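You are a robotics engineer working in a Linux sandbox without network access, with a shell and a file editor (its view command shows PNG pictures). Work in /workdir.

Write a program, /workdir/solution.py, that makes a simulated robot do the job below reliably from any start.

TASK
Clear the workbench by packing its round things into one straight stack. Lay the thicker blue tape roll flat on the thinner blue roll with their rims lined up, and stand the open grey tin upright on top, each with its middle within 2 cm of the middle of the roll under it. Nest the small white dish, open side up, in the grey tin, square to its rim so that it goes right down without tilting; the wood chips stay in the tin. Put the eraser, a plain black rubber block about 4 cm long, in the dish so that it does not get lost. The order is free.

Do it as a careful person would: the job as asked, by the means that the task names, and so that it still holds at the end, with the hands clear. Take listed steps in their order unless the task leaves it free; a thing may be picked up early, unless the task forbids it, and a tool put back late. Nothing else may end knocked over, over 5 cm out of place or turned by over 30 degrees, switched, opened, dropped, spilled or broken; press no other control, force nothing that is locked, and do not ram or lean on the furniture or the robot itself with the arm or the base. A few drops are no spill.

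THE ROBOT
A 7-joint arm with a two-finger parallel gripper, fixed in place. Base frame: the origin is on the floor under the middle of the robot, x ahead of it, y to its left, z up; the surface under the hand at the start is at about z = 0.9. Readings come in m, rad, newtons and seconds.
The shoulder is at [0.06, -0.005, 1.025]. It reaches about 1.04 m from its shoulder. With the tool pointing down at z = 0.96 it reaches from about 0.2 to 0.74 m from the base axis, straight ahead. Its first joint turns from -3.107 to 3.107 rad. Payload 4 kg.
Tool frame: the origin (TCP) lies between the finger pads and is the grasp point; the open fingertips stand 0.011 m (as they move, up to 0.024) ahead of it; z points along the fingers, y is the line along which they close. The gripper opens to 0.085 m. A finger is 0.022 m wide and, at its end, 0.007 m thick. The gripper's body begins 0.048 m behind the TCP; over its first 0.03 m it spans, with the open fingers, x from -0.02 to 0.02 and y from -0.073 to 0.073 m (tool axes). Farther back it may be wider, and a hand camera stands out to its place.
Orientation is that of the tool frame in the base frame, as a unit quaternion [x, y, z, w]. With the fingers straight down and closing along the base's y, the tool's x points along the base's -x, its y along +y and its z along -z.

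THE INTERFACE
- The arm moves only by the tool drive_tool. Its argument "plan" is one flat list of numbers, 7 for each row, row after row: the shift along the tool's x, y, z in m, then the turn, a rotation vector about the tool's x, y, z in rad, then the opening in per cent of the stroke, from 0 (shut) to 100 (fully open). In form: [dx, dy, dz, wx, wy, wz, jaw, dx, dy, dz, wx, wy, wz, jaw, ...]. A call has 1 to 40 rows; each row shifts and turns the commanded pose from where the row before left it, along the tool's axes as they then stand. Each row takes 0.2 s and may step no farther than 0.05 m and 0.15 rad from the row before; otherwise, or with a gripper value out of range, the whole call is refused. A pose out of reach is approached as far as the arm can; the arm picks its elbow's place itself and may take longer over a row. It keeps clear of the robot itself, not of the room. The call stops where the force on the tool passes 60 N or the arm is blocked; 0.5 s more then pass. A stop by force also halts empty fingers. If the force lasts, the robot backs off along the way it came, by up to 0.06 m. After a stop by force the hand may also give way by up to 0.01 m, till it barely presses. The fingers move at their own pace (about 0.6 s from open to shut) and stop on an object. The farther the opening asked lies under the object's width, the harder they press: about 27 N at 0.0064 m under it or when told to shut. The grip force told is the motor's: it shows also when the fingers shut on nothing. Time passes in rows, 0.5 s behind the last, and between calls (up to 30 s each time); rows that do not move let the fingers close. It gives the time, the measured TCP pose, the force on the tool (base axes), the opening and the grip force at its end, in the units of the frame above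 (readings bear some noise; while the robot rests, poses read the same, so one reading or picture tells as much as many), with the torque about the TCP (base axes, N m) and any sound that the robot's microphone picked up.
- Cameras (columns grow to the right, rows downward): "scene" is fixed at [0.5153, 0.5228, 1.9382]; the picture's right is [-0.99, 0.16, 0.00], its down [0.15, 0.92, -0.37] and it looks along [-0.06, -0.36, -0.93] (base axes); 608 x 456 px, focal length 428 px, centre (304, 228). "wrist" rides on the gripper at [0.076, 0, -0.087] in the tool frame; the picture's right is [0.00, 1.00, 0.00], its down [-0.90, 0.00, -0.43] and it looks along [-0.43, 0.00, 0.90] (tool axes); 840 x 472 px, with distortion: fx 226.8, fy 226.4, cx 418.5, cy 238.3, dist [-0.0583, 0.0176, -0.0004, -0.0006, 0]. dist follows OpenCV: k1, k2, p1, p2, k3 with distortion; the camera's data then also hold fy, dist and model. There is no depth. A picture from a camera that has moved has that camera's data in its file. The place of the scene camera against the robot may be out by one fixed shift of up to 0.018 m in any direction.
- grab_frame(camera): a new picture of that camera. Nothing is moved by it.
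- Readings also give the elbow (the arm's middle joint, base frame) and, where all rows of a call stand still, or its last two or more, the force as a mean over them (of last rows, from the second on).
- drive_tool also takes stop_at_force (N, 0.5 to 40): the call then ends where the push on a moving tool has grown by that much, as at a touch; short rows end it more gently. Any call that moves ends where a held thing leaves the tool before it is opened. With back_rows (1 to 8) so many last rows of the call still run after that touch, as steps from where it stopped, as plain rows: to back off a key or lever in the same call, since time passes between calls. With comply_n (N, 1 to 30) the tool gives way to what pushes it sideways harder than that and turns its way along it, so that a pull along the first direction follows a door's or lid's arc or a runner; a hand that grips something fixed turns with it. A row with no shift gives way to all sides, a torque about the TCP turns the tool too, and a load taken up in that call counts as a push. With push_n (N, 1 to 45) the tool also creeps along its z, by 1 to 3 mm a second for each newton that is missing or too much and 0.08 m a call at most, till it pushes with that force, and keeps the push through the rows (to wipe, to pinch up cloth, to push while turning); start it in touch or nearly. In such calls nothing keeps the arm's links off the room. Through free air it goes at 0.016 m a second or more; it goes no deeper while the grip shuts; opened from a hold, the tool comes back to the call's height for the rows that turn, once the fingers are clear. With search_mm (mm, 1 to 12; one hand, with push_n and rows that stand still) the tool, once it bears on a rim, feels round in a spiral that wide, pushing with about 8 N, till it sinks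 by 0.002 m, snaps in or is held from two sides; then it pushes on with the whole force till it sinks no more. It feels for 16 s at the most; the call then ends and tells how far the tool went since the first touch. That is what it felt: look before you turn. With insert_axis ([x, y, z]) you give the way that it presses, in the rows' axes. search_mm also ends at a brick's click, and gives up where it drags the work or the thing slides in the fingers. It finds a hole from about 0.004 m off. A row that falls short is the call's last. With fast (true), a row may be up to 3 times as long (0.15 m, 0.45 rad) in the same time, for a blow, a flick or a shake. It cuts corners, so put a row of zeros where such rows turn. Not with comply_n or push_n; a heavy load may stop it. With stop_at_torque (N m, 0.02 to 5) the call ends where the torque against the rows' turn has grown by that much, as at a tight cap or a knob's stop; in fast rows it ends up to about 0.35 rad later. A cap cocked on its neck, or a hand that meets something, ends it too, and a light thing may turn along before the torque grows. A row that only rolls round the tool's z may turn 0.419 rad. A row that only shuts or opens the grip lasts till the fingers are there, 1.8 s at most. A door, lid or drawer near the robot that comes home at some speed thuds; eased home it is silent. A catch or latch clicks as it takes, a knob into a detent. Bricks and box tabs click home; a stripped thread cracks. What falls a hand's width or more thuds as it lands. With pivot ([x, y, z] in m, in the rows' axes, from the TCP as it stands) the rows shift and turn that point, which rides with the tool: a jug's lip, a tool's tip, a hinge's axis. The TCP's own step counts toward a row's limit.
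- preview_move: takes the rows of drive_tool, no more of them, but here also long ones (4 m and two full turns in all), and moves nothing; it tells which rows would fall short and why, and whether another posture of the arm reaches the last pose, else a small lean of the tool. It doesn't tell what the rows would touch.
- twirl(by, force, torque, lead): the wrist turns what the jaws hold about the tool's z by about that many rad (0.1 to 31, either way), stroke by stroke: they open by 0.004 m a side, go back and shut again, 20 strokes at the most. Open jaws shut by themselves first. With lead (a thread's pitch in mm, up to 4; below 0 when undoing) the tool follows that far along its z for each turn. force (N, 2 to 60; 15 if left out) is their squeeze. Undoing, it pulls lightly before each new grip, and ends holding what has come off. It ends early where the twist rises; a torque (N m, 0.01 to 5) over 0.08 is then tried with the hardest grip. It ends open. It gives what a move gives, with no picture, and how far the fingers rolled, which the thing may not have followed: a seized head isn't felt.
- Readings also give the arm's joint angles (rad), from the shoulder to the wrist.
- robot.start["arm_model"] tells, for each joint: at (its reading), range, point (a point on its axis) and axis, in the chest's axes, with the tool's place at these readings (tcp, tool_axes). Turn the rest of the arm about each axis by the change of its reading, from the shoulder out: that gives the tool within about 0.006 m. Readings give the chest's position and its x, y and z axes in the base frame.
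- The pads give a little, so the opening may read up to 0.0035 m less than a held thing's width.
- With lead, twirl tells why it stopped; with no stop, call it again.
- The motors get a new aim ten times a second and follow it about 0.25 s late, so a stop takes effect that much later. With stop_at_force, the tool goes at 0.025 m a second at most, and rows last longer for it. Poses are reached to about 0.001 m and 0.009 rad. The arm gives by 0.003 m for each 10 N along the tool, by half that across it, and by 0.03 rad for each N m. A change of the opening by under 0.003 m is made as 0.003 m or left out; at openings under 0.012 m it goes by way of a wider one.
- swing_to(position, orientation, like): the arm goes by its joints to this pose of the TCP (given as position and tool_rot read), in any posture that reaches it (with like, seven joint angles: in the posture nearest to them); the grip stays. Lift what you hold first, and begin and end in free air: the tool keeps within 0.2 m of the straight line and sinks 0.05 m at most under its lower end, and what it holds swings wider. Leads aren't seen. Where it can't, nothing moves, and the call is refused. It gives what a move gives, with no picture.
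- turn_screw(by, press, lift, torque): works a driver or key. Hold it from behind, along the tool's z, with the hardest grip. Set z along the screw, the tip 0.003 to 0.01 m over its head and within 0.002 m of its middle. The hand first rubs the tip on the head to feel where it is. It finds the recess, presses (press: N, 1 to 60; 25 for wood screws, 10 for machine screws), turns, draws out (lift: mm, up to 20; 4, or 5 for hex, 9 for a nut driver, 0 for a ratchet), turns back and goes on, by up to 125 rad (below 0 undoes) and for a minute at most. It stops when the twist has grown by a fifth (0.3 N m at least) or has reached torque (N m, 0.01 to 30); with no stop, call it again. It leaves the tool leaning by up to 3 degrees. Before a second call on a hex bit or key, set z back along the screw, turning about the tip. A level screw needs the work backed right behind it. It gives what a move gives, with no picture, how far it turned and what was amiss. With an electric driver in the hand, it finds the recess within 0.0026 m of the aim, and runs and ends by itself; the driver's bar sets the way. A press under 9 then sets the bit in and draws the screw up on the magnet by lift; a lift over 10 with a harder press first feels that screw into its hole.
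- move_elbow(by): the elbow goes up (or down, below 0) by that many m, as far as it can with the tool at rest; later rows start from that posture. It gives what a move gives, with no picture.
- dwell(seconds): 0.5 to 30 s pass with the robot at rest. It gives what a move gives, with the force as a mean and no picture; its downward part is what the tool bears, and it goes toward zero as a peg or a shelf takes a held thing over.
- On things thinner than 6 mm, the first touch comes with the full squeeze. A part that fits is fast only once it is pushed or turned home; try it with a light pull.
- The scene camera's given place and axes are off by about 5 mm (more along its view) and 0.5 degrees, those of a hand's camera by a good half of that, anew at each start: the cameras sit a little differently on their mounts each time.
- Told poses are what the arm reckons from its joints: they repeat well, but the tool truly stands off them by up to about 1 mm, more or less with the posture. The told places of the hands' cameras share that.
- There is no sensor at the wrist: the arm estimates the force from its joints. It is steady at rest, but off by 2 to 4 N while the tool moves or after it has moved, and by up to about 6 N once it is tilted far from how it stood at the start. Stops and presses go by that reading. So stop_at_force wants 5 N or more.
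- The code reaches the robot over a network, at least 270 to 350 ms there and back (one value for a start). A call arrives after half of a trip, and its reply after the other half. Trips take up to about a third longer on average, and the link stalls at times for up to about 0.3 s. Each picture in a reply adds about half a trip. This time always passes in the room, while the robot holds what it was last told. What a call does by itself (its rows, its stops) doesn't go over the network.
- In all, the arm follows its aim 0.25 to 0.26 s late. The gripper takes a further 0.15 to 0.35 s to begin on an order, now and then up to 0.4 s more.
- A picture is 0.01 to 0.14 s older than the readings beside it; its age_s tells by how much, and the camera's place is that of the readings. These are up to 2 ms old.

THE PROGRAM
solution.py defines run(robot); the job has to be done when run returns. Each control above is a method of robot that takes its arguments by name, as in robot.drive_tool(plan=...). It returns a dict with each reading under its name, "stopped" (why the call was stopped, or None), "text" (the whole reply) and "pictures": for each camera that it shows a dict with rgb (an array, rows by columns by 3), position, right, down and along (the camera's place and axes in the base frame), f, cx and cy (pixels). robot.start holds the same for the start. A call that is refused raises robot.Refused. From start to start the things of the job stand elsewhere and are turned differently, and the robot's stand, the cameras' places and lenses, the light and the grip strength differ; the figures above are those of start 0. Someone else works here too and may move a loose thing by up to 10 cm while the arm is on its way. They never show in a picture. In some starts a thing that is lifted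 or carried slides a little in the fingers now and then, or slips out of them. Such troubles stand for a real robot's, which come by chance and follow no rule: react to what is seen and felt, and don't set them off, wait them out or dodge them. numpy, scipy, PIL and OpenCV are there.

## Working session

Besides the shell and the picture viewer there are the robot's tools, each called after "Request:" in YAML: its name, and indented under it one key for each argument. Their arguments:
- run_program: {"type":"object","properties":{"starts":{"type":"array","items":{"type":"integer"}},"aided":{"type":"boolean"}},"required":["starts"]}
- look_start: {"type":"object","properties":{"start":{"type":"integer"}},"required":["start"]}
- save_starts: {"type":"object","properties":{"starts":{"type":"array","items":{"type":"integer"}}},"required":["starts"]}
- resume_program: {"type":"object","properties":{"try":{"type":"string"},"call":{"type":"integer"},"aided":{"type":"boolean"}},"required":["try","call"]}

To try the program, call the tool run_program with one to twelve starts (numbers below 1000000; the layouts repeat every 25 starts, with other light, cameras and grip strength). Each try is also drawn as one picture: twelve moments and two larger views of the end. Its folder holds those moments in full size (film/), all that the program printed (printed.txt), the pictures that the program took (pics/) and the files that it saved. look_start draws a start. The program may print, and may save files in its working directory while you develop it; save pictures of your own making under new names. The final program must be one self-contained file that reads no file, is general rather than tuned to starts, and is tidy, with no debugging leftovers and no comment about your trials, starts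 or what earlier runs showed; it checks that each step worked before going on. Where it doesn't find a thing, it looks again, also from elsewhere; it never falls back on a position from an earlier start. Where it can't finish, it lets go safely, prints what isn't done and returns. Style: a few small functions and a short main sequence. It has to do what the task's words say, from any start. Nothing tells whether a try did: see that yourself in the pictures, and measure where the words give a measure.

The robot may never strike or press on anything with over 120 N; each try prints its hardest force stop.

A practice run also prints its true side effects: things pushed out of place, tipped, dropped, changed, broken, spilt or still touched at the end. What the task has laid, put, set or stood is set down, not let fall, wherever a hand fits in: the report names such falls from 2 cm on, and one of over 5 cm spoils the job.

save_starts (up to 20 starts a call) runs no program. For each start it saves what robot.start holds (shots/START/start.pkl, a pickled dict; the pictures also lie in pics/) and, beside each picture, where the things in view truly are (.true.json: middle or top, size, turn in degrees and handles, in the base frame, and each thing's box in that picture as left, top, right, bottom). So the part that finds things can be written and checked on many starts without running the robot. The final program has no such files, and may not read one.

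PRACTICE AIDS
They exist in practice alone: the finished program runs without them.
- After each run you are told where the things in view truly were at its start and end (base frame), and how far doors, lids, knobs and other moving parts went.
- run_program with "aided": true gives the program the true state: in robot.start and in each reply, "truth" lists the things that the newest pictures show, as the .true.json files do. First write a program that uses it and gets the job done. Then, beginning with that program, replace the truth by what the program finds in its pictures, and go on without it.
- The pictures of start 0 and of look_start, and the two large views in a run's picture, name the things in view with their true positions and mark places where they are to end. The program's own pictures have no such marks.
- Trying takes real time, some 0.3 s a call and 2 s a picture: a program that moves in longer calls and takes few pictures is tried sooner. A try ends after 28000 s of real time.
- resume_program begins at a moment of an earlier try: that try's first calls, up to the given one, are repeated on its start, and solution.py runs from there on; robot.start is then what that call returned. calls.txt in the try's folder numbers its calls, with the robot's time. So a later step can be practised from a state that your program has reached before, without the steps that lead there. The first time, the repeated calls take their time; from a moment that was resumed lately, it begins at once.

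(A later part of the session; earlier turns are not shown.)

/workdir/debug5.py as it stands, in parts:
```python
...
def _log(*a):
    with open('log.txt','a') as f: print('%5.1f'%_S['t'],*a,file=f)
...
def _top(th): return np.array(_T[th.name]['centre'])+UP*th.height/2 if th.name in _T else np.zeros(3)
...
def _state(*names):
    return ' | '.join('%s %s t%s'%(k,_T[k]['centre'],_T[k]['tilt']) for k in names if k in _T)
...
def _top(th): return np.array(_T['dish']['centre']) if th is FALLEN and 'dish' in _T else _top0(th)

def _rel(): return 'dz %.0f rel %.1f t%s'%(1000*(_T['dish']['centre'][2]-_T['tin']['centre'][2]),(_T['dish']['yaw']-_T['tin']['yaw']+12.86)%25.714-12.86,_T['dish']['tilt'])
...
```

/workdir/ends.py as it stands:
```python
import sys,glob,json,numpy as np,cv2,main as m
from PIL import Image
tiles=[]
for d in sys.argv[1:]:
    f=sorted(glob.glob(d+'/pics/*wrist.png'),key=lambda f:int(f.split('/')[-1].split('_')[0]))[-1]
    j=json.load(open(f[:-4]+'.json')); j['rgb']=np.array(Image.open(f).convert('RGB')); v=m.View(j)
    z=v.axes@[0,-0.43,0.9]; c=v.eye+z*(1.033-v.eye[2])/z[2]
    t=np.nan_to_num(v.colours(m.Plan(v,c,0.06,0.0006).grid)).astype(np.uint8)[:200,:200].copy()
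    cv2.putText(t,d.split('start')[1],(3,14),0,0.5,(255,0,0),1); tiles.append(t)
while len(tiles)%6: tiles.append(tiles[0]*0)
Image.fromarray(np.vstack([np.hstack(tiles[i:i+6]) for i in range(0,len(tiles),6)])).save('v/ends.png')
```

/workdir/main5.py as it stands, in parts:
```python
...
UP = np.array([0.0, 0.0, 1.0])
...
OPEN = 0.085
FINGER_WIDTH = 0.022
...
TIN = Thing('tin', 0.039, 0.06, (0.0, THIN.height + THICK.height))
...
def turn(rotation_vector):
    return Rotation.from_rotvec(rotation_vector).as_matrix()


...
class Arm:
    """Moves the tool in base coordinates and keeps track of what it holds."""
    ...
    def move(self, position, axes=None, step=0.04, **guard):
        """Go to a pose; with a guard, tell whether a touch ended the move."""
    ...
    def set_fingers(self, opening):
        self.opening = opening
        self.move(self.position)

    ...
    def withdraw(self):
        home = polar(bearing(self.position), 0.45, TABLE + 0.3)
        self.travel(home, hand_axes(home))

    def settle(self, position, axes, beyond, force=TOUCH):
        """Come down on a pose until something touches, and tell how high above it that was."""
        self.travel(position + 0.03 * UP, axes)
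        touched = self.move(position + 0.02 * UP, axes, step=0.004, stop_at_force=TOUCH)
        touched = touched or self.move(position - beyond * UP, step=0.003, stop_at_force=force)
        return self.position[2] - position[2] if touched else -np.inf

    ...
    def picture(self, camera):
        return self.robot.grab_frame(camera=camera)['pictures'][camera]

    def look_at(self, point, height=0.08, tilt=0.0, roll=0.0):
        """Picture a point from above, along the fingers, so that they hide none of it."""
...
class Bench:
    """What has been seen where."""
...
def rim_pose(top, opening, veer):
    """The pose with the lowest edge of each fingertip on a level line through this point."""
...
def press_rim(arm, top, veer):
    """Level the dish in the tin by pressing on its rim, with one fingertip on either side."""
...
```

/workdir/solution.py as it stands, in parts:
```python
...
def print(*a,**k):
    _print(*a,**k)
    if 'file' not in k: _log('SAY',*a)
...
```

```bash
cd /workdir && for d in runs/04[34]*; do echo "== $d"; grep -E "EASE|SAY" $d/log.txt | cut -c1-190; done
```

```text
== runs/043_start798
199.4 EASE at 0.001
213.3 EASE dz 15 rel -11.0 t1 tool 0.10 err [ 0.5 -1. ] [(63.7, 4.2)] False -> dz 16 rel -11.0 t2 tin moved [1. 3. 0.]
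213.3 EASE at 0.0
227.3 EASE dz 16 rel -11.0 t2 tool 0.10 err [ 0.5 -1. ] [(68.0, 3.2)] False -> dz 16 rel -11.0 t3 tin moved [1. 1. 0.]
227.3 EASE at -0.001
== runs/044_start746
192.2 EASE at 0.001
206.1 EASE dz 15 rel 9.9 t2 tool 0.18 err [ 0.5 -1. ] [(67.5, 1.0)] False -> dz 15 rel 8.9 t2 tin moved [ -1. -14.   0.]
206.1 EASE at 0.0
222.0 EASE dz 15 rel 8.9 t2 tool 0.18 err [ 0.5 -1. ] [(73.7, 0.0)] True -> dz 15 rel -6.9 t1 tin moved [ 0. -2.  0.]
253.7 EASE pressed dz 15 rel -5.9 t2
253.7 EASE at -0.001
268.8 EASE dz 15 rel -5.9 t2 tool 0.16 err [ 0.5 -1. ] [(72.2, -1.0)] True -> dz 15 rel 6.1 t2 tin moved [-1. -1.  0.]
302.8 EASE pressed dz 15 rel 5.1 t3
302.8 EASE at -0.002
318.2 EASE dz 15 rel 5.1 t3 tool 0.16 err [ 0.5 -1. ] [(73.3, -2.0)] True -> dz 12 rel -0.9 t2 tin moved [ 1. -2.  0.]
349.5 EASE pressed dz 12 rel 0.1 t0
```

```bash
cd /workdir && cp main.py solution.py && python3 - <<'E'
import glob,re,numpy as np
rows=[]
for f in sorted(glob.glob('runs/0[234]*/log.txt')):
    L=[l for l in open(f) if 'PRESS' in l]
    if len(L)<2: continue
    s=[float(l.split()[2]) for l in L[:2]]
    r=[l for l in open(f) if 'RESULT' in l]
    if not r: continue
    m=re.search(r'dish \[([^\]]*)\] t(\d+)',r[0]); v=[float(x) for x in m.group(1).split()]
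    if abs(v[0])>10: continue
    rows.append((v[2],s[0],s[1],int(m.group(2))))
for name,sel in (('flush',lambda z:z<=12),('mid',lambda z:12<z<15),('proud',lambda z:z>=15)):
    R=[r for r in rows if sel(r[0])]
    print(name,len(R),'second press:',sorted(round(r[2],1) for r in R))
E
```

```text
flush 40 second press: [-inf, -inf, -3.0, -2.5, -1.9, -1.6, -1.5, -1.4, -1.4, -1.0, -0.9, -0.8, -0.8, -0.6, -0.6, -0.5, -0.5, -0.3, -0.3, -0.3, -0.2, -0.1, -0.1, 0.0, 0.1, 0.3, 0.4, 0.5, 0.5, 0.9, 1.0, 1.0, 1.3, 1.5, 1.5, 1.6, 1.9, 2.2, 2.5, 44.6]
mid 3 second press: [0.3, 1.4, 1.9]
proud 24 second press: [-1.0, -1.0, 0.7, 0.9, 0.9, 1.8, 3.0, 3.2, 3.3, 3.4, 3.6, 3.7, 3.7, 3.9, 3.9, 4.1, 4.2, 4.2, 4.3, 4.4, 4.4, 4.7, 4.8, 5.3]
```

```bash
cd /workdir && cat > exp6.py <<'E'

def inner_turn(arm, top):
    twist = turn(0.22 * UP)
    arm.opening = 0.03
    position, axes = rim_pose(top - 0.009 * UP, 0.047, 0.0)
    position = position - axes[:,0] * FINGER_WIDTH / 2
    arm.settle(position, axes, 0.0)
    arm.set_fingers(0.056); w=arm.width
    arm.move(position + 0.012 * UP, step=0.004)
    arm.picture('wrist'); _log('EASE lifted',w,arm.width,_rel(),_state('tin'))
    arm.move(top + twist @ (arm.position - top), twist @ axes)
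    arm.set_fingers(0.03)
    arm.move(arm.position + 0.03 * UP)
    arm.opening = OPEN
def _run(robot):
    arm = Arm(robot); bench=Bench(arm)
    arm.picture('scene'); arm.picture('wrist')
    for k in range(4):
        top=_top(TIN)+[0.0005,-0.001,0]
        _log('EASE before',_rel(),_state('tin'))
        try: inner_turn(arm,top)
        except Setback as e: _log('SAY',e); arm.set_fingers(0.03)
        arm.look_at(top); _log('EASE dropped',_rel())
        for veer in (-0.75,0.75):
            press_rim(arm,_top(TIN)+[0.0005,-0.001,0],veer); arm.look_at(top)
        _log('EASE pressed',_rel())
    arm.withdraw()
E
cat main5.py debug5.py exp6.py > solution.py
```

```text
(no output)
```

Request:
resume_program:
  try: "042_start798"
  call: 101
  aided: true

```text
start 798: the program ran to its end; ended at 401 s after 108 calls; force stops 0; side effects: none; picture: runs/045_start798/film.png
truly, at the start (base frame, m): blue masking tape roll middle [0.48, 0.37, 0.971], turned -45.0 degrees; masking tape middle [0.714, 0.116, 0.912], turned 54.0 degrees; scrap tin middle [0.688, -0.159, 0.93], turned 52.0 degrees; white oil dish middle [0.496, 0.031, 0.918], turned -114.0 degrees; black eraser middle [0.303, 0.592, 0.914], turned -39.0 degrees; fret spacing card middle [0.425, 0.211, 0.902], turned -107.0 degrees; wood chip middle [0.674, -0.148, 0.908], turned 60.0 degrees; wood chip middle [0.688, -0.159, 0.908], turned 56.0 degrees; wood chip middle [0.702, -0.17, 0.908], turned 52.0 degrees; mahogany offcut middle [0.228, 0.282, 0.933], turned -90.0 degrees; blue bar clamp pad middle [0.521, -0.11, 0.747], slid to -0.0 (shut 0.0, open 0.025); blue bar clamp middle [0.46, -0.049, 0.734], turned -45.0 degrees
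truly, at the end (base frame, m): blue masking tape roll middle [0.716, 0.117, 0.949], turned -71.0 degrees; masking tape middle [0.714, 0.116, 0.912], turned 54.0 degrees; scrap tin middle [0.682, -0.138, 0.93], turned 51.0 degrees; white oil dish middle [0.682, -0.137, 0.941], turned -129.0 degrees; black eraser middle [0.682, -0.14, 0.932], turned 168.0 degrees; fret spacing card middle [0.425, 0.211, 0.902], turned -107.0 degrees
truly, parts that move: blue bar clamp pad slides from 0 (shut) to 25 (open) mm: -0 at the start, -0 to -0 on the way, -0 at the end
```

Request:
resume_program:
  try: "042_start746"
  call: 101
  aided: true

```text
start 746: the program ran to its end; ended at 390 s after 108 calls; force stops 0; side effects: none; picture: runs/046_start746/film.png
truly, at the start (base frame, m): blue masking tape roll middle [0.516, 0.405, 0.971], turned -45.0 degrees; masking tape middle [0.784, 0.308, 0.912], turned -15.0 degrees; scrap tin middle [0.751, -0.107, 0.93], turned -134.0 degrees; white oil dish middle [0.68, 0.16, 0.918], turned -23.0 degrees; black eraser middle [0.338, 0.627, 0.914], turned -39.0 degrees; mahogany offcut middle [0.263, 0.317, 0.933], turned -90.0 degrees; loose ebony fretboard middle [0.303, 0.518, 0.912], turned -132.0 degrees; guitar neck middle [0.076, 0.552, 0.976], turned 63.0 degrees; green bench mat middle [0.282, 0.519, 0.901], turned -45.0 degrees; inner handscrew handle middle [0.416, 0.425, 0.927], turned to -0.0 degrees (shut 0.0, open 360.0); spiral notepad middle [0.371, 0.464, 0.905], turned -111.0 degrees; blue pencil middle [0.416, 0.356, 0.906], turned -117.0 degrees; small glue bottle middle [0.281, 0.555, 0.911], turned -133.0 degrees; wooden handscrew clamp middle [0.473, 0.422, 0.925],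 turned -108.0 degrees; fret spacing card middle [0.46, 0.246, 0.902], turned -107.0 degrees; try square middle [0.373, 0.597, 0.911], turned -28.0 degrees
truly, at the end (base frame, m): blue masking tape roll middle [0.786, 0.309, 0.949], turned -60.0 degrees; masking tape middle [0.784, 0.308, 0.912], turned -15.0 degrees; scrap tin middle [0.737, -0.086, 0.93], turned -120.0 degrees; white oil dish middle [0.736, -0.086, 0.94], turned -43.0 degrees; black eraser middle [0.737, -0.087, 0.931], turned 175.0 degrees; fret spacing card middle [0.46, 0.246, 0.902], turned -107.0 degrees
truly, parts that move: inner handscrew handle turns from 0 (shut) to 360 (open) degrees: -0 at the start, -0 to -0 on the way, -0 at the end
```

```bash
cd /workdir && cp main.py solution.py; for d in runs/04[56]*; do echo "== $d"; grep -E "EASE|SAY|PRESS" $d/log.txt | cut -c1-110 | sed 's/ - PRESS.*//'; done
```

```text
== runs/045_start798
199.4 EASE before dz 15 rel -11.0 t1 tin [0.687, -0.158, 0.93] t0
213.4 EASE lifted 0.0573 0.0563 dz 16 rel -12.0 t3 tin [0.686, -0.157, 0.93] t0
221.1 EASE dropped dz 16 rel -12.0 t3
230.4 SETTLE 4.1
244.6 SETTLE 4.0
249.8 EASE pressed dz 15 rel -11.0 t1
249.8 EASE before dz 15 rel -11.0 t1 tin [0.685, -0.156, 0.93] t0
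262.6 EASE lifted 0.0557 0.0563 dz 16 rel -12.0 t3 tin [0.684, -0.153, 0.93] t0
270.4 EASE dropped dz 16 rel -12.0 t3
279.6 SETTLE 4.2
294.5 SETTLE 3.9
299.8 EASE pressed dz 16 rel -12.0 t1
299.8 EASE before dz 16 rel -12.0 t1 tin [0.685, -0.141, 0.93] t0
311.0 EASE lifted 0.0531 0.0568 dz 29 rel -12.0 t1 tin [0.684, -0.141, 0.93] t0
319.2 EASE dropped dz 11 rel -0.0 t2
328.6 SETTLE 0.4
343.1 SETTLE 0.1
348.7 EASE pressed dz 11 rel -0.0 t2
348.7 EASE before dz 11 rel -0.0 t2 tin [0.684, -0.14, 0.93] t0
360.7 EASE lifted 0.0576 0.0563 dz 11 rel -0.0 t2 tin [0.683, -0.138, 0.93] t0
368.6 EASE dropped dz 11 rel -0.0 t2
377.8 SETTLE -0.1
392.6 SETTLE 0.2
398.2 EASE pressed dz 11 rel -0.0 t2
== runs/046_start746
192.2 EASE before dz 15 rel 9.9 t2 tin [0.748, -0.112, 0.93] t0
205.8 EASE lifted 0.0526 0.0566 dz 16 rel 8.9 t10 tin [0.744, -0.113, 0.93] t0
213.4 EASE dropped dz 16 rel 8.9 t11
222.3 SETTLE 0.3
236.4 SETTLE 5.3
241.3 EASE pressed dz 15 rel 7.9 t8
241.3 EASE before dz 15 rel 7.9 t8 tin [0.747, -0.096, 0.93] t0
253.1 EASE lifted 0.0577 0.0558 dz 15 rel 6.9 t8 tin [0.744, -0.098, 0.93] t0
261.1 EASE dropped dz 15 rel 5.9 t8
269.9 SETTLE 3.1
284.3 SETTLE 3.0
289.6 EASE pressed dz 15 rel 5.9 t4
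289.6 EASE before dz 15 rel 5.9 t4 tin [0.742, -0.086, 0.93] t0
301.8 EASE lifted 0.0526 0.0562 dz 11 rel -0.1 t9 tin [0.741, -0.088, 0.93] t0
309.2 EASE dropped dz 11 rel -0.1 t9
318.5 SETTLE 0.5
333.2 SETTLE -1.6
338.5 EASE pressed dz 10 rel -0.1 t4
338.5 EASE before dz 10 rel -0.1 t4 tin [0.742, -0.086, 0.93] t0
349.8 EASE lifted 0.0569 0.0566 dz 10 rel -0.1 t4 tin [0.738, -0.087, 0.93] t0
357.7 EASE dropped dz 10 rel -0.1 t4
367.0 SETTLE -0.3
382.3 SETTLE -0.7
387.6 EASE pressed dz 10 rel -0.1 t4
```

```bash
cd /workdir && cmp solution.py main_v4.py && cmp solution.py runs/041_start798/solution.py && echo "same as the validated file"
```

```text
same as the validated file
```

Request:
run_program:
  starts: [824,1001,1028,1055,1082,1109,1136,1163,1190,1217,1245,1272]

```text
start 824: the program ran to its end; ended at 238 s after 126 calls; force stops 0; side effects: none; picture: runs/047_start824/film.png
truly, at the start (base frame, m): blue masking tape roll middle [0.516, 0.405, 0.971], turned -45.0 degrees; masking tape middle [0.832, 0.273, 0.912], turned -123.0 degrees; scrap tin middle [0.729, -0.135, 0.93], turned -43.0 degrees; white oil dish middle [0.589, 0.073, 0.918], turned 68.0 degrees; black eraser middle [0.339, 0.627, 0.914], turned -39.0 degrees; fret spacing card middle [0.46, 0.246, 0.902], turned -107.0 degrees; mahogany offcut middle [0.263, 0.317, 0.933], turned -90.0 degrees
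truly, at the end (base frame, m): blue masking tape roll middle [0.831, 0.271, 0.949], turned -58.0 degrees; masking tape middle [0.832, 0.273, 0.912], turned -123.0 degrees; scrap tin middle [0.833, 0.266, 1.003], turned -12.0 degrees; white oil dish middle [0.833, 0.265, 1.018], turned 80.0 degrees; black eraser middle [0.832, 0.264, 1.01], turned -159.0 degrees; fret spacing card middle [0.46, 0.246, 0.902], turned -107.0 degrees; outer handscrew handle middle [0.588, 0.369, 0.926], turned to -0.0 degrees (shut 0.0, open 360.0); blue pencil middle [0.417, 0.356, 0.906], turned -117.0 degrees; mahogany offcut middle [0.263, 0.317, 0.933], turned -90.0 degrees; wooden handscrew clamp middle [0.473, 0.422, 0.925], turned -108.0 degrees; handscrew jaw middle [0.525, 0.421, 0.925], turned to -0.0 degrees (shut -12.0, open 38.0); inner handscrew handle middle [0.416, 0.425, 0.927], turned to -0.0 degrees (shut 0.0, open 360.0); spiral notepad middle [0.371, 0.464, 0.905], turned -111.0 degrees
truly, parts that move: outer handscrew handle turns from 0 (shut) to 360 (open) degrees: -0 at the start, -0 to -0 on the way, -0 at the end; handscrew jaw turns from -12 (shut) to 38 (open) degrees: -0 at the start, -0 to -0 on the way, -0 at the end; inner handscrew handle turns from 0 (shut) to 360 (open) degrees: -0 at the start, -0 to -0 on the way, -0 at the end; blue bar clamp pad slides from 0 (shut) to 25 (open) mm: -0 at the start, -0 to -0 on the way, -0 at the end; blue bar clamp jaw slides from 0 (shut) to 420 (open) mm: 0 at the start, 0 to 0 on the way, 0 at the end; blue bar clamp handle turns from 0 (shut) to 360 (open) degrees: -0 at the start, -0 to -0 on the way, -0 at the end
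Done.

start 1001: the program ran to its end; ended at 252 s after 132 calls; force stops 0; side effects: none; picture: runs/047_start1001/film.png
truly, at the start (base frame, m): blue masking tape roll middle [0.48, 0.37, 0.971], turned -45.0 degrees; masking tape middle [0.76, 0.092, 0.912], turned 121.0 degrees; scrap tin middle [0.574, -0.048, 0.93], turned 3.0 degrees; white oil dish middle [0.605, 0.205, 0.918], turned 21.0 degrees; black eraser middle [0.303, 0.592, 0.914], turned -39.0 degrees; mahogany offcut middle [0.228, 0.282, 0.933], turned -90.0 degrees; inner handscrew handle middle [0.38, 0.39, 0.927], turned to -0.0 degrees (shut 0.0, open 360.0); blue pencil middle [0.381, 0.32, 0.906], turned -117.0 degrees; spiral notepad middle [0.336, 0.429, 0.905], turned -111.0 degrees; loose ebony fretboard middle [0.268, 0.483, 0.912], turned -132.0 degrees; wooden handscrew clamp middle [0.438, 0.387, 0.925], turned -108.0 degrees; fret spacing card middle [0.425, 0.211, 0.902], turned -107.0 degrees; green bench mat middle [0.247, 0.483, 0.901], turned -45.0 degrees; small glue bottle middle [0.246, 0.52, 0.911], turned -133.0 degrees; handscrew jaw middle [0.49, 0.386, 0.925], turned to -0.0 degrees (shut -12.0, open 38.0); guitar neck middle [0.04, 0.516, 0.976], turned 63.0 degrees
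truly, at the end (base frame, m): blue masking tape roll middle [0.763, 0.09, 0.949], turned -76.0 degrees; masking tape middle [0.76, 0.092, 0.912], turned 121.0 degrees; scrap tin middle [0.762, 0.082, 1.003], turned 11.0 degrees; white oil dish middle [0.763, 0.084, 1.017], turned 6.0 degrees; black eraser middle [0.763, 0.084, 1.009], turned -174.0 degrees; fret spacing card middle [0.425, 0.211, 0.902], turned -107.0 degrees; outer handscrew handle middle [0.553, 0.333, 0.926], turned to 0.0 degrees (shut 0.0, open 360.0); blue pencil middle [0.381, 0.32, 0.906], turned -117.0 degrees; handscrew jaw middle [0.49, 0.386, 0.925], turned to -0.0 degrees (shut -12.0, open 38.0); wooden handscrew clamp middle [0.438, 0.387, 0.925], turned -108.0 degrees; mahogany offcut middle [0.228, 0.282, 0.933], turned -90.0 degrees; inner handscrew handle middle [0.38, 0.39, 0.927], turned to 0.0 degrees (shut 0.0, open 360.0)
truly, parts that move: inner handscrew handle turns from 0 (shut) to 360 (open) degrees: -0 at the start, -0 to -0 on the way, 0 at the end; handscrew jaw turns from -12 (shut) to 38 (open) degrees: -0 at the start, -0 to -0 on the way, -0 at the end; outer handscrew handle turns from 0 (shut) to 360 (open) degrees: -0 at the start, -0 to -0 on the way, 0 at the end
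Setback: the dish slipped out of the fingers
Done.

start 1028: the program ran to its end; ended at 249 s after 133 calls; force stops 0; side effects: none; picture: runs/047_start1028/film.png
truly, at the start (base frame, m): blue masking tape roll middle [0.445, 0.405, 0.971], turned -45.0 degrees; masking tape middle [0.585, 0.184, 0.912], turned 29.0 degrees; scrap tin middle [0.732, -0.032, 0.93], turned 10.0 degrees; white oil dish middle [0.496, -0.001, 0.918], turned 3.0 degrees; black eraser middle [0.268, 0.627, 0.914], turned -39.0 degrees; mahogany offcut middle [0.193, 0.317, 0.933], turned -90.0 degrees; inner handscrew handle middle [0.345, 0.425, 0.927], turned to -0.0 degrees (shut 0.0, open 360.0); blue pencil middle [0.346, 0.356, 0.906], turned -117.0 degrees; spiral notepad middle [0.301, 0.464, 0.905], turned -111.0 degrees; loose ebony fretboard middle [0.233, 0.518, 0.912], turned -132.0 degrees; wooden handscrew clamp middle [0.402, 0.422, 0.925], turned -108.0 degrees; fret spacing card middle [0.389, 0.246, 0.902], turned -107.0 degrees; green bench mat middle [0.212, 0.519, 0.901], turned -45.0 degrees; small glue bottle middle [0.211, 0.555, 0.911], turned -133.0 degrees; handscrew jaw middle [0.455, 0.421, 0.925], turned to -0.0 degrees (shut -12.0, open 38.0); guitar neck middle [0.005, 0.551, 0.976], turned 63.0 degrees
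truly, at the end (base frame, m): blue masking tape roll middle [0.584, 0.184, 0.949], turned -65.0 degrees; masking tape middle [0.586, 0.184, 0.912], turned 29.0 degrees; scrap tin middle [0.585, 0.178, 1.003], turned 28.0 degrees; white oil dish middle [0.585, 0.179, 1.019], turned 17.0 degrees; black eraser middle [0.586, 0.181, 1.01], turned -165.0 degrees; fret spacing card middle [0.389, 0.246, 0.902], turned -107.0 degrees; outer handscrew handle middle [0.518, 0.369, 0.926], turned to -0.0 degrees (shut 0.0, open 360.0); blue pencil middle [0.346, 0.356, 0.906], turned -117.0 degrees; handscrew jaw middle [0.455, 0.421, 0.925], turned to -0.0 degrees (shut -12.0, open 38.0); wooden handscrew clamp middle [0.402, 0.422, 0.925], turned -108.0 degrees; inner handscrew handle middle [0.345, 0.425, 0.927], turned to -0.0 degrees (shut 0.0, open 360.0); mahogany offcut middle [0.193, 0.317, 0.933], turned -90.0 degrees
truly, parts that move: inner handscrew handle turns from 0 (shut) to 360 (open) degrees: -0 at the start, -0 to -0 on the way, -0 at the end; handscrew jaw turns from -12 (shut) to 38 (open) degrees: -0 at the start, -0 to -0 on the way, -0 at the end; outer handscrew handle turns from 0 (shut) to 360 (open) degrees: -0 at the start, -0 to -0 on the way, -0 at the end; blue bar clamp pad slides from 0 (shut) to 25 (open) mm: -0 at the start, -0 to -0 on the way, -0 at the end; blue bar clamp handle turns from 0 (shut) to 360 (open) degrees: -0 at the start, -0 to -0 on the way, -0 at the end; blue bar clamp jaw slides from 0 (shut) to 420 (open) mm: 0 at the start, 0 to 0 on the way, 0 at the end
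Setback: a finger came down on the dish
Done.

start 1055: the program ran to its end; ended at 225 s after 118 calls; force stops 0; side effects: none; picture: runs/047_start1055/film.png
truly, at the start (base frame, m): blue masking tape roll middle [0.48, 0.37, 0.971], turned -45.0 degrees; masking tape middle [0.786, 0.058, 0.912], turned -65.0 degrees; scrap tin middle [0.672, -0.025, 0.93], turned -172.0 degrees; white oil dish middle [0.643, 0.17, 0.918], turned -33.0 degrees; black eraser middle [0.303, 0.592, 0.914], turned -39.0 degrees; mahogany offcut middle [0.228, 0.282, 0.933], turned -90.0 degrees; inner handscrew handle middle [0.38, 0.39, 0.927], turned to -0.0 degrees (shut 0.0, open 360.0); loose ebony fretboard middle [0.268, 0.483, 0.912], turned -132.0 degrees; blue pencil middle [0.381, 0.32, 0.906], turned -117.0 degrees; spiral notepad middle [0.336, 0.429, 0.905], turned -111.0 degrees; green bench mat middle [0.247, 0.483, 0.901], turned -45.0 degrees; wooden handscrew clamp middle [0.438, 0.387, 0.925], turned -108.0 degrees; small glue bottle middle [0.246, 0.52, 0.911], turned -133.0 degrees; guitar neck middle [0.04, 0.516, 0.976], turned 63.0 degrees; fret spacing card middle [0.425, 0.211, 0.902], turned -107.0 degrees; handscrew jaw middle [0.49, 0.386, 0.925], turned to -0.0 degrees (shut -12.0, open 38.0)
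truly, at the end (base frame, m): blue masking tape roll middle [0.786, 0.06, 0.949], turned -75.0 degrees; masking tape middle [0.786, 0.058, 0.912], turned -65.0 degrees; scrap tin middle [0.788, 0.054, 1.003], turned -166.0 degrees; white oil dish middle [0.788, 0.054, 1.018], turned -46.0 degrees; black eraser middle [0.786, 0.054, 1.01], turned -176.0 degrees; fret spacing card middle [0.425, 0.211, 0.902], turned -107.0 degrees; outer handscrew handle middle [0.553, 0.333, 0.926], turned to 0.0 degrees (shut 0.0, open 360.0); blue pencil middle [0.381, 0.32, 0.906], turned -117.0 degrees; handscrew jaw middle [0.49, 0.386, 0.925], turned to 0.0 degrees (shut -12.0, open 38.0); wooden handscrew clamp middle [0.438, 0.387, 0.925], turned -108.0 degrees
truly, parts that move: inner handscrew handle turns from 0 (shut) to 360 (open) degrees: -0 at the start, -0 to -0 on the way, -0 at the end; handscrew jaw turns from -12 (shut) to 38 (open) degrees: -0 at the start, -0 to -0 on the way, 0 at the end; outer handscrew handle turns from 0 (shut) to 360 (open) degrees: -0 at the start, -0 to -0 on the way, 0 at the end
Done.

start 1082: the program ran to its end; ended at 2547 s after 1404 calls; force stops 0; side effects: oil dish tipped; scrap tin tipped; chip tipped; chip tipped; eraser on the floor; chip was pushed out of place; picture: runs/047_start1082/film.png
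truly, at the start (base frame, m): blue masking tape roll middle [0.48, 0.37, 0.971], turned -45.0 degrees; masking tape middle [0.691, 0.308, 0.912], turned -52.0 degrees; scrap tin middle [0.794, 0.082, 0.93], turned -115.0 degrees; white oil dish middle [0.585, -0.007, 0.918], turned -112.0 degrees; black eraser middle [0.303, 0.592, 0.914], turned -39.0 degrees; mahogany offcut middle [0.228, 0.282, 0.933], turned -90.0 degrees; loose ebony fretboard middle [0.268, 0.483, 0.912], turned -132.0 degrees; guitar neck middle [0.04, 0.516, 0.976], turned 63.0 degrees; green bench mat middle [0.247, 0.483, 0.901], turned -45.0 degrees; spiral notepad middle [0.336, 0.429, 0.905], turned -111.0 degrees; inner handscrew handle middle [0.38, 0.39, 0.927], turned to -0.0 degrees (shut 0.0, open 360.0); small glue bottle middle [0.246, 0.52, 0.911], turned -133.0 degrees; blue pencil middle [0.381, 0.32, 0.906], turned -117.0 degrees; wooden handscrew clamp middle [0.438, 0.387, 0.925], turned -108.0 degrees; fret spacing card middle [0.425, 0.211, 0.902], turned -107.0 degrees; try square middle [0.338, 0.562, 0.911], turned -28.0 degrees
truly, at the end (base frame, m): blue masking tape roll middle [0.691, 0.309, 0.949], turned -57.0 degrees; masking tape middle [0.691, 0.308, 0.912], turned -53.0 degrees; scrap tin middle [0.715, 0.187, 0.939], turned -17.0 degrees; white oil dish middle [0.574, -0.203, 0.03], turned 82.0 degrees; black eraser middle [0.224, -0.121, 0.011], turned 90.0 degrees
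truly, parts that move: inner handscrew handle turns from 0 (shut) to 360 (open) degrees: -0 at the start, -0 to -0 on the way, 0 at the end; outer handscrew handle turns from 0 (shut) to 360 (open) degrees: -0 at the start, -0 to -0 on the way, -0 at the end; handscrew jaw turns from -12 (shut) to 38 (open) degrees: -0 at the start, -0 to -0 on the way, -0 at the end; vice jaw slides from 0 (shut) to 130 (open) mm: 14 at the start, 14 to 14 on the way, 14 at the end; blue bar clamp pad slides from 0 (shut) to 25 (open) mm: -0 at the start, -0 to -0 on the way, -0 at the end; blue bar clamp jaw slides from 0 (shut) to 420 (open) mm: 0 at the start, 0 to 0 on the way, 0 at the end; blue bar clamp handle turns from 0 (shut) to 360 (open) degrees: -0 at the start, -0 to -0 on the way, -0 at the end; vice screw turns from 0 (shut) to 360 (open) degrees: 0 at the start, 0 to 0 on the way, 0 at the end
Setback: the tin slipped out of the fingers
Setback: stopped in row 3: the held thing left the tool; the commanded pose is now the measured one
Setback: cannot find the fallen dish
Setback: cannot find the fallen dish
Setback: cannot find the fallen dish
Setback: cannot find the fallen dish
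Setback: cannot find the fallen dish
Setback: cannot find the fallen dish
Setback: cannot find the fallen dish
Setback: cannot find the fallen dish
Setback: cannot find the fallen dish
Setback: cannot find the fallen dish
Not done: tin to thick roll.

start 1109: the program ran to its end; ended at 224 s after 116 calls; force stops 0; side effects: none; picture: runs/047_start1109/film.png
truly, at the start (base frame, m): blue masking tape roll middle [0.48, 0.441, 0.971], turned -45.0 degrees; masking tape middle [0.677, 0.303, 0.912], turned 97.0 degrees; scrap tin middle [0.794, 0.127, 0.93], turned 61.0 degrees; white oil dish middle [0.549, 0.149, 0.918], turned 29.0 degrees; black eraser middle [0.303, 0.663, 0.914], turned -39.0 degrees; mahogany offcut middle [0.228, 0.352, 0.933], turned -90.0 degrees; fret spacing card middle [0.425, 0.281, 0.902], turned -107.0 degrees; blue pencil middle [0.381, 0.391, 0.906], turned -117.0 degrees; inner handscrew handle middle [0.38, 0.461, 0.927], turned to -0.0 degrees (shut 0.0, open 360.0); wooden handscrew clamp middle [0.438, 0.458, 0.925], turned -108.0 degrees; spiral notepad middle [0.336, 0.499, 0.905], turned -111.0 degrees; handscrew jaw middle [0.49, 0.456, 0.925], turned to -0.0 degrees (shut -12.0, open 38.0); loose ebony fretboard middle [0.268, 0.554, 0.912], turned -132.0 degrees
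truly, at the end (base frame, m): blue masking tape roll middle [0.679, 0.306, 0.949], turned -62.0 degrees; masking tape middle [0.677, 0.303, 0.912], turned 97.0 degrees; scrap tin middle [0.677, 0.299, 1.003], turned 78.0 degrees; white oil dish middle [0.677, 0.299, 1.019], turned 39.0 degrees; black eraser middle [0.679, 0.299, 1.01], turned -154.0 degrees; fret spacing card middle [0.425, 0.281, 0.902], turned -107.0 degrees; outer handscrew handle middle [0.553, 0.404, 0.926], turned to -0.0 degrees (shut 0.0, open 360.0); blue pencil middle [0.381, 0.391, 0.906], turned -117.0 degrees; wooden handscrew clamp middle [0.438, 0.458, 0.925], turned -108.0 degrees; handscrew jaw middle [0.49, 0.456, 0.925], turned to -0.0 degrees (shut -12.0, open 38.0); mahogany offcut middle [0.228, 0.352, 0.933], turned -90.0 degrees; inner handscrew handle middle [0.38, 0.461, 0.927], turned to 0.0 degrees (shut 0.0, open 360.0); spiral notepad middle [0.336, 0.499, 0.905], turned -111.0 degrees
truly, parts that move: inner handscrew handle turns from 0 (shut) to 360 (open) degrees: -0 at the start, -0 to -0 on the way, 0 at the end; handscrew jaw turns from -12 (shut) to 38 (open) degrees: -0 at the start, -0 to -0 on the way, -0 at the end; outer handscrew handle turns from 0 (shut) to 360 (open) degrees: -0 at the start, -0 to -0 on the way, -0 at the end
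Done.

start 1136: the program ran to its end; ended at 242 s after 130 calls; force stops 0; side effects: none; picture: runs/047_start1136/film.png
truly, at the start (base frame, m): blue masking tape roll middle [0.511, -0.339, 0.971], turned -135.0 degrees; masking tape middle [0.255, -0.714, 0.912], turned 27.0 degrees; scrap tin middle [0.05, -0.583, 0.93], turned 15.0 degrees; white oil dish middle [0.218, -0.423, 0.918], turned -86.0 degrees; black eraser middle [0.733, -0.162, 0.914], turned -129.0 degrees; fret spacing card middle [0.352, -0.283, 0.902], turned 163.0 degrees; wood chip middle [0.05, -0.583, 0.908], turned 19.0 degrees; wood chip middle [0.055, -0.601, 0.908], turned 15.0 degrees; outer handscrew handle middle [0.475, -0.412, 0.926], turned to -0.0 degrees (shut 0.0, open 360.0); blue pencil middle [0.462, -0.24, 0.906], turned 153.0 degrees; mahogany offcut middle [0.423, -0.087, 0.933], turned -180.0 degrees; wooden handscrew clamp middle [0.528, -0.296, 0.925], turned 162.0 degrees; handscrew jaw middle [0.527, -0.349, 0.925], turned to -0.0 degrees (shut -12.0, open 38.0); inner handscrew handle middle [0.531, -0.239, 0.927], turned to -0.0 degrees (shut 0.0, open 360.0)
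truly, at the end (base frame, m): blue masking tape roll middle [0.255, -0.715, 0.949], turned -167.0 degrees; masking tape middle [0.255, -0.714, 0.912], turned 27.0 degrees; scrap tin middle [0.25, -0.716, 1.003], turned 29.0 degrees; white oil dish middle [0.249, -0.716, 1.015], turned -100.0 degrees; black eraser middle [0.249, -0.715, 1.006], turned 96.0 degrees; fret spacing card middle [0.352, -0.283, 0.902], turned 163.0 degrees; outer handscrew handle middle [0.475, -0.412, 0.926], turned to -0.0 degrees (shut 0.0, open 360.0)
truly, parts that move: outer handscrew handle turns from 0 (shut) to 360 (open) degrees: -0 at the start, -0 to -0 on the way, -0 at the end; handscrew jaw turns from -12 (shut) to 38 (open) degrees: -0 at the start, -0 to -0 on the way, -0 at the end; inner handscrew handle turns from 0 (shut) to 360 (open) degrees: -0 at the start, -0 to -0 on the way, 0 at the end
Done.

start 1163: the program ran to its end; ended at 233 s after 118 calls; force stops 0; side effects: none; picture: runs/047_start1163/film.png
truly, at the start (base frame, m): blue masking tape roll middle [0.516, 0.405, 0.971], turned -45.0 degrees; masking tape middle [0.827, 0.179, 0.912], turned 92.0 degrees; scrap tin middle [0.798, 0.014, 0.93], turned -134.0 degrees; white oil dish middle [0.56, 0.064, 0.918], turned -27.0 degrees; black eraser middle [0.338, 0.627, 0.914], turned -39.0 degrees; fret spacing card middle [0.46, 0.246, 0.902], turned -107.0 degrees; mahogany offcut middle [0.263, 0.317, 0.933], turned -90.0 degrees; blue pencil middle [0.416, 0.356, 0.906], turned -117.0 degrees; inner handscrew handle middle [0.416, 0.425, 0.927], turned to -0.0 degrees (shut 0.0, open 360.0); wooden handscrew clamp middle [0.473, 0.422, 0.925], turned -108.0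 degrees; outer handscrew handle middle [0.588, 0.369, 0.926], turned to -0.0 degrees (shut 0.0, open 360.0); handscrew jaw middle [0.525, 0.421, 0.925], turned to -0.0 degrees (shut -12.0, open 38.0)
truly, at the end (base frame, m): blue masking tape roll middle [0.83, 0.18, 0.949], turned -73.0 degrees; masking tape middle [0.827, 0.179, 0.912], turned 92.0 degrees; scrap tin middle [0.833, 0.175, 1.003], turned -121.0 degrees; white oil dish middle [0.833, 0.176, 1.013], turned -18.0 degrees; black eraser middle [0.834, 0.177, 1.005], turned -162.0 degrees; fret spacing card middle [0.46, 0.246, 0.902], turned -107.0 degrees; outer handscrew handle middle [0.588, 0.369, 0.926], turned to -0.0 degrees (shut 0.0, open 360.0); blue pencil middle [0.416, 0.356, 0.906], turned -117.0 degrees; mahogany offcut middle [0.263, 0.317, 0.933], turned -90.0 degrees; wooden handscrew clamp middle [0.473, 0.422, 0.925], turned -108.0 degrees; handscrew jaw middle [0.525, 0.421, 0.925], turned to -0.0 degrees (shut -12.0, open 38.0); inner handscrew handle middle [0.416, 0.425, 0.927], turned to 0.0 degrees (shut 0.0, open 360.0)
truly, parts that move: inner handscrew handle turns from 0 (shut) to 360 (open) degrees: -0 at the start, -0 to -0 on the way, 0 at the end; outer handscrew handle turns from 0 (shut) to 360 (open) degrees: -0 at the start, -0 to -0 on the way, -0 at the end; handscrew jaw turns from -12 (shut) to 38 (open) degrees: -0 at the start, -0 to -0 on the way, -0 at the end
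Done.

start 1190: the program ran to its end; ended at 222 s after 126 calls; force stops 0; side effects: none; picture: runs/047_start1190/film.png
truly, at the start (base frame, m): blue masking tape roll middle [0.445, 0.405, 0.971], turned -45.0 degrees; masking tape middle [0.682, 0.099, 0.912], turned 50.0 degrees; scrap tin middle [0.517, 0.015, 0.93], turned -174.0 degrees; white oil dish middle [0.458, 0.125, 0.918], turned -142.0 degrees; black eraser middle [0.268, 0.627, 0.914], turned -39.0 degrees; wood chip middle [0.515, 0.033, 0.908], turned -174.0 degrees; wood chip middle [0.517, 0.015, 0.908], turned -170.0 degrees; wood chip middle [0.519, -0.003, 0.908], turned -166.0 degrees; fret spacing card middle [0.389, 0.246, 0.902], turned -107.0 degrees; mahogany offcut middle [0.193, 0.317, 0.933], turned -90.0 degrees; blue pencil middle [0.346, 0.356, 0.906], turned -117.0 degrees; outer handscrew handle middle [0.518, 0.369, 0.926], turned to -0.0 degrees (shut 0.0, open 360.0)
truly, at the end (base frame, m): blue masking tape roll middle [0.682, 0.099, 0.949], turned -80.0 degrees; masking tape middle [0.682, 0.099, 0.912], turned 50.0 degrees; scrap tin middle [0.682, 0.093, 1.003], turned -169.0 degrees; white oil dish middle [0.682, 0.093, 1.015], turned -144.0 degrees; black eraser middle [0.682, 0.092, 1.006], turned -163.0 degrees; fret spacing card middle [0.389, 0.246, 0.902], turned -107.0 degrees; outer handscrew handle middle [0.518, 0.369, 0.926], turned to -0.0 degrees (shut 0.0, open 360.0); blue pencil middle [0.346, 0.356, 0.906], turned -117.0 degrees; handscrew jaw middle [0.455, 0.421, 0.925], turned to -0.0 degrees (shut -12.0, open 38.0)
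truly, parts that move: outer handscrew handle turns from 0 (shut) to 360 (open) degrees: -0 at the start, -0 to -0 on the way, -0 at the end; handscrew jaw turns from -12 (shut) to 38 (open) degrees: -0 at the start, -0 to -0 on the way, -0 at the end; blue bar clamp jaw slides from 0 (shut) to 420 (open) mm: 0 at the start, 0 to 0 on the way, 0 at the end; inner handscrew handle turns from 0 (shut) to 360 (open) degrees: -0 at the start, -0 to -0 on the way, 0 at the end; blue bar clamp handle turns from 0 (shut) to 360 (open) degrees: -0 at the start, -0 to -0 on the way, -0 at the end
Done.

start 1217: the program ran to its end; ended at 275 s after 147 calls; force stops 0; side effects: none; picture: runs/047_start1217/film.png
truly, at the start (base frame, m): blue masking tape roll middle [0.48, 0.441, 0.971], turned -45.0 degrees; masking tape middle [0.791, 0.283, 0.912], turned 149.0 degrees; scrap tin middle [0.79, -0.046, 0.93], turned 123.0 degrees; white oil dish middle [0.657, 0.211, 0.918], turned -52.0 degrees; black eraser middle [0.303, 0.663, 0.914], turned -39.0 degrees; mahogany offcut middle [0.228, 0.352, 0.933], turned -90.0 degrees; fret spacing card middle [0.425, 0.281, 0.902], turned -107.0 degrees; blue pencil middle [0.381, 0.391, 0.906], turned -117.0 degrees; inner handscrew handle middle [0.38, 0.461, 0.927], turned to -0.0 degrees (shut 0.0, open 360.0); wooden handscrew clamp middle [0.438, 0.457, 0.925], turned -108.0 degrees; spiral notepad middle [0.336, 0.499, 0.905], turned -111.0 degrees; handscrew jaw middle [0.49, 0.456, 0.925], turned to -0.0 degrees (shut -12.0, open 38.0); outer handscrew handle middle [0.553, 0.404, 0.926], turned to -0.0 degrees (shut 0.0, open 360.0); loose ebony fretboard middle [0.268, 0.554, 0.912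], turned -132.0 degrees; green bench mat middle [0.247, 0.554, 0.901], turned -45.0 degrees
truly, at the end (base frame, m): blue masking tape roll middle [0.791, 0.284, 0.949], turned -65.0 degrees; masking tape middle [0.791, 0.283, 0.912], turned 149.0 degrees; scrap tin middle [0.795, 0.279, 1.003], turned 148.0 degrees; white oil dish middle [0.794, 0.279, 1.015], turned -58.0 degrees; black eraser middle [0.793, 0.278, 1.006], turned -166.0 degrees; fret spacing card middle [0.425, 0.281, 0.902], turned -107.0 degrees; outer handscrew handle middle [0.553, 0.404, 0.926], turned to 0.0 degrees (shut 0.0, open 360.0); blue pencil middle [0.381, 0.391, 0.906], turned -117.0 degrees; wooden handscrew clamp middle [0.438, 0.457, 0.925], turned -108.0 degrees; handscrew jaw middle [0.49, 0.456, 0.925], turned to -0.0 degrees (shut -12.0, open 38.0); mahogany offcut middle [0.228, 0.352, 0.933], turned -90.0 degrees; inner handscrew handle middle [0.381, 0.461, 0.927], turned to -0.0 degrees (shut 0.0, open 360.0)
truly, parts that move: inner handscrew handle turns from 0 (shut) to 360 (open) degrees: -0 at the start, -0 to -0 on the way, -0 at the end; handscrew jaw turns from -12 (shut) to 38 (open) degrees: -0 at the start, -0 to -0 on the way, -0 at the end; outer handscrew handle turns from 0 (shut) to 360 (open) degrees: -0 at the start, -0 to -0 on the way, 0 at the end
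Setback: the dish did not come to rest on the tin
Done.

start 1245: the program ran to its end; ended at 231 s after 124 calls; force stops 0; side effects: none; picture: runs/047_start1245/film.png
truly, at the start (base frame, m): blue masking tape roll middle [0.48, 0.37, 0.971], turned -45.0 degrees; masking tape middle [0.733, 0.008, 0.912], turned 14.0 degrees; scrap tin middle [0.62, -0.115, 0.93], turned -43.0 degrees; white oil dish middle [0.588, 0.14, 0.918], turned -126.0 degrees; black eraser middle [0.303, 0.592, 0.914], turned -39.0 degrees; fret spacing card middle [0.425, 0.211, 0.902], turned -107.0 degrees; mahogany offcut middle [0.228, 0.282, 0.933], turned -90.0 degrees; blue pencil middle [0.381, 0.32, 0.906], turned -117.0 degrees; wooden handscrew clamp middle [0.438, 0.387, 0.925], turned -108.0 degrees; inner handscrew handle middle [0.38, 0.39, 0.927], turned to -0.0 degrees (shut 0.0, open 360.0); outer handscrew handle middle [0.553, 0.333, 0.926], turned to -0.0 degrees (shut 0.0, open 360.0); wood chip middle [0.608, -0.128, 0.908], turned -43.0 degrees; wood chip middle [0.62, -0.115, 0.908], turned -39.0 degrees; wood chip middle [0.632, -0.102, 0.908], turned -35.0 degrees; handscrew jaw middle [0.49, 0.386, 0.925], turned to -0.0 degrees (shut -12.0, open 38.0); spiral notepad middle [0.336, 0.429, 0.905], turned -111.0 degrees
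truly, at the end (base frame, m): blue masking tape roll middle [0.737, 0.009, 0.949], turned -82.0 degrees; masking tape middle [0.733, 0.008, 0.912], turned 14.0 degrees; scrap tin middle [0.736, 0.003, 1.003], turned -31.0 degrees; white oil dish middle [0.736, 0.003, 1.015], turned -134.0 degrees; black eraser middle [0.738, 0.002, 1.006], turned -172.0 degrees; fret spacing card middle [0.425, 0.211, 0.902], turned -107.0 degrees; outer handscrew handle middle [0.553, 0.333, 0.926], turned to 0.0 degrees (shut 0.0, open 360.0)
truly, parts that move: inner handscrew handle turns from 0 (shut) to 360 (open) degrees: -0 at the start, -0 to -0 on the way, -0 at the end; outer handscrew handle turns from 0 (shut) to 360 (open) degrees: -0 at the start, -0 to -0 on the way, 0 at the end; handscrew jaw turns from -12 (shut) to 38 (open) degrees: -0 at the start, -0 to -0 on the way, -0 at the end; blue bar clamp pad slides from 0 (shut) to 25 (open) mm: -0 at the start, -0 to -0 on the way, -0 at the end; blue bar clamp handle turns from 0 (shut) to 360 (open) degrees: -0 at the start, -0 to -0 on the way, -0 at the end; blue bar clamp jaw slides from 0 (shut) to 420 (open) mm: 0 at the start, 0 to 0 on the way, 0 at the end; grey bar clamp handle turns from 0 (shut) to 360 (open) degrees: 0 at the start, 0 to 0 on the way, 0 at the end; grey bar clamp jaw slides from 0 (shut) to 420 (open) mm: 0 at the start, 0 to 0 on the way, 0 at the end
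Done.

start 1272: the program ran to its end; ended at 262 s after 135 calls; force stops 0; side effects: none; picture: runs/047_start1272/film.png
truly, at the start (base frame, m): blue masking tape roll middle [0.516, 0.405, 0.971], turned -45.0 degrees; masking tape middle [0.788, 0.274, 0.912], turned -49.0 degrees; scrap tin middle [0.781, 0.0, 0.93], turned 95.0 degrees; white oil dish middle [0.571, 0.096, 0.918], turned 76.0 degrees; black eraser middle [0.338, 0.627, 0.914], turned -39.0 degrees; mahogany offcut middle [0.263, 0.317, 0.933], turned -90.0 degrees; fret spacing card middle [0.46, 0.246, 0.902], turned -107.0 degrees; blue pencil middle [0.416, 0.356, 0.906], turned -117.0 degrees; inner handscrew handle middle [0.416, 0.425, 0.927], turned to -0.0 degrees (shut 0.0, open 360.0); wooden handscrew clamp middle [0.473, 0.422, 0.925], turned -108.0 degrees; handscrew jaw middle [0.525, 0.421, 0.925], turned to -0.0 degrees (shut -12.0, open 38.0); spiral notepad middle [0.371, 0.464, 0.905], turned -111.0 degrees; outer handscrew handle middle [0.588, 0.369, 0.926], turned to -0.0 degrees (shut 0.0, open 360.0); loose ebony fretboard middle [0.303, 0.518, 0.912], turned -132.0 degrees; green bench mat middle [0.282, 0.519, 0.901], turned -45.0 degrees
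truly, at the end (base frame, m): blue masking tape roll middle [0.787, 0.274, 0.949], turned -60.0 degrees; masking tape middle [0.788, 0.274, 0.912], turned -49.0 degrees; scrap tin middle [0.791, 0.269, 1.003], turned 119.0 degrees; white oil dish middle [0.791, 0.268, 1.013], turned 93.0 degrees; black eraser middle [0.79, 0.269, 1.005], turned -151.0 degrees; fret spacing card middle [0.46, 0.246, 0.902], turned -107.0 degrees; outer handscrew handle middle [0.588, 0.369, 0.926], turned to -0.0 degrees (shut 0.0, open 360.0); blue pencil middle [0.416, 0.356, 0.906], turned -117.0 degrees; mahogany offcut middle [0.263, 0.317, 0.933], turned -90.0 degrees; wooden handscrew clamp middle [0.473, 0.422, 0.925], turned -108.0 degrees; handscrew jaw middle [0.525, 0.421, 0.925], turned to -0.0 degrees (shut -12.0, open 38.0); inner handscrew handle middle [0.416, 0.425, 0.927], turned to 0.0 degrees (shut 0.0, open 360.0); spiral notepad middle [0.371, 0.464, 0.905], turned -111.0 degrees
truly, parts that move: inner handscrew handle turns from 0 (shut) to 360 (open) degrees: -0 at the start, -0 to -0 on the way, 0 at the end; handscrew jaw turns from -12 (shut) to 38 (open) degrees: -0 at the start, -0 to -0 on the way, -0 at the end; outer handscrew handle turns from 0 (shut) to 360 (open) degrees: -0 at the start, -0 to -0 on the way, -0 at the end
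Setback: the tin slipped out of the fingers
Done.
```

```bash
cd /workdir && sed -n 95,175p runs/047_start1082/calls.txt | tr '\n' ';'; echo; ls runs/047_start1082/pics | grep png | sort -n | sed -n 20,60p | tr '\n' ' '; cat mont.py; python3 ends.py $(ls -d runs/047* | grep -v 1082)
```

```text
95 183.3 s drive_tool;96 183.7 s grab_frame;97 186.1 s drive_tool;98 189.0 s drive_tool;99 192.6 s drive_tool;100 194.4 s drive_tool;101 196.2 s drive_tool;102 199.1 s drive_tool;103 199.4 s grab_frame;104 200.7 s drive_tool;105 201.0 s grab_frame;106 202.6 s drive_tool;107 207.8 s drive_tool;108 210.1 s drive_tool;109 212.3 s drive_tool;110 213.7 s drive_tool;111 216.2 s drive_tool;112 219.3 s drive_tool;113 219.7 s grab_frame;114 222.2 s drive_tool;115 224.3 s drive_tool;116 227.6 s drive_tool;117 229.2 s swing_to;118 233.2 s drive_tool;119 233.6 s grab_frame;120 236.0 s drive_tool;121 236.4 s grab_frame;122 238.2 s drive_tool;123 238.6 s grab_frame;124 241.4 s drive_tool;125 241.7 s grab_frame;126 244.4 s drive_tool;127 244.7 s grab_frame;128 246.6 s drive_tool;129 248.1 s drive_tool;130 249.7 s swing_to;131 252.6 s drive_tool;132 252.9 s grab_frame;133 254.8 s drive_tool;134 255.1 s grab_frame;135 257.0 s drive_tool;136 257.4 s grab_frame;137 258.9 s drive_tool;138 259.3 s grab_frame;139 261.6 s drive_tool;140 261.9 s grab_frame;141 263.8 s drive_tool;142 264.1 s grab_frame;143 264.7 s grab_frame;144 267.2 s drive_tool;145 267.5 s grab_frame;146 269.8 s drive_tool;147 270.1 s grab_frame;148 273.2 s drive_tool;149 273.6 s grab_frame;150 277.7 s drive_tool;151 278.0 s grab_frame;152 281.7 s drive_tool;153 282.0 s grab_frame;154 285.1 s drive_tool;155 285.4 s grab_frame;156 288.4 s drive_tool;157 288.8 s grab_frame;158 292.0 s drive_tool;159 292.4 s grab_frame;160 293.9 s drive_tool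;161 294.3 s grab_frame;162 297.6 s drive_tool;163 297.9 s grab_frame;164 300.8 s drive_tool;165 301.2 s grab_frame;166 302.8 s drive_tool;167 303.1 s grab_frame;168 305.6 s drive_tool;169 306.0 s grab_frame;170 309.1 s drive_tool;171 309.4 s grab_frame;172 313.5 s drive_tool;173 313.9 s grab_frame;174 315.7 s drive_tool;175 316.1 s grab_frame;
058_wrist.png 060_wrist.png 061_scene.png 063_wrist.png 064_scene.png 067_wrist.png 079_wrist.png 090_wrist.png 092_wrist.png 102_wrist.png 112_wrist.png 120_wrist.png 129_wrist.png 131_wrist.png 140_wrist.png 147_wrist.png 150_wrist.png 152_wrist.png 154_wrist.png 156_wrist.png 162_wrist.png 164_wrist.png 166_wrist.png 168_wrist.png 170_wrist.png 173_wrist.png 174_scene.png 176_wrist.png 178_wrist.png 180_wrist.png 182_wrist.png 185_wrist.png 187_wrist.png 189_wrist.png 191_wrist.png 193_wrist.png 196_wrist.png 198_wrist.png 200_wrist.png 202_wrist.png 204_wrist.png import sys,cv2,numpy as np
out=sys.argv[1]; cols=int(sys.argv[2]); sc=float(sys.argv[3]); fs=sys.argv[4:]
ims=[]
for f in fs:
    im=cv2.imread(f); im=cv2.resize(im,None,fx=sc,fy=sc,interpolation=cv2.INTER_AREA if sc<1 else cv2.INTER_CUBIC)
    cv2.putText(im,f[-34:],(3,14),0,0.45,(0,255,255),1); ims.append(im)
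h=max(i.shape[0] for i in ims); w=max(i.shape[1] for i in ims)
rows=(len(ims)+cols-1)//cols
M=np.zeros((rows*h,cols*w,3),np.uint8)
for k,i in enumerate(ims): M[k//cols*h:k//cols*h+i.shape[0],k%cols*w:k%cols*w+i.shape[1]]=i
cv2.imwrite(out,M)
```

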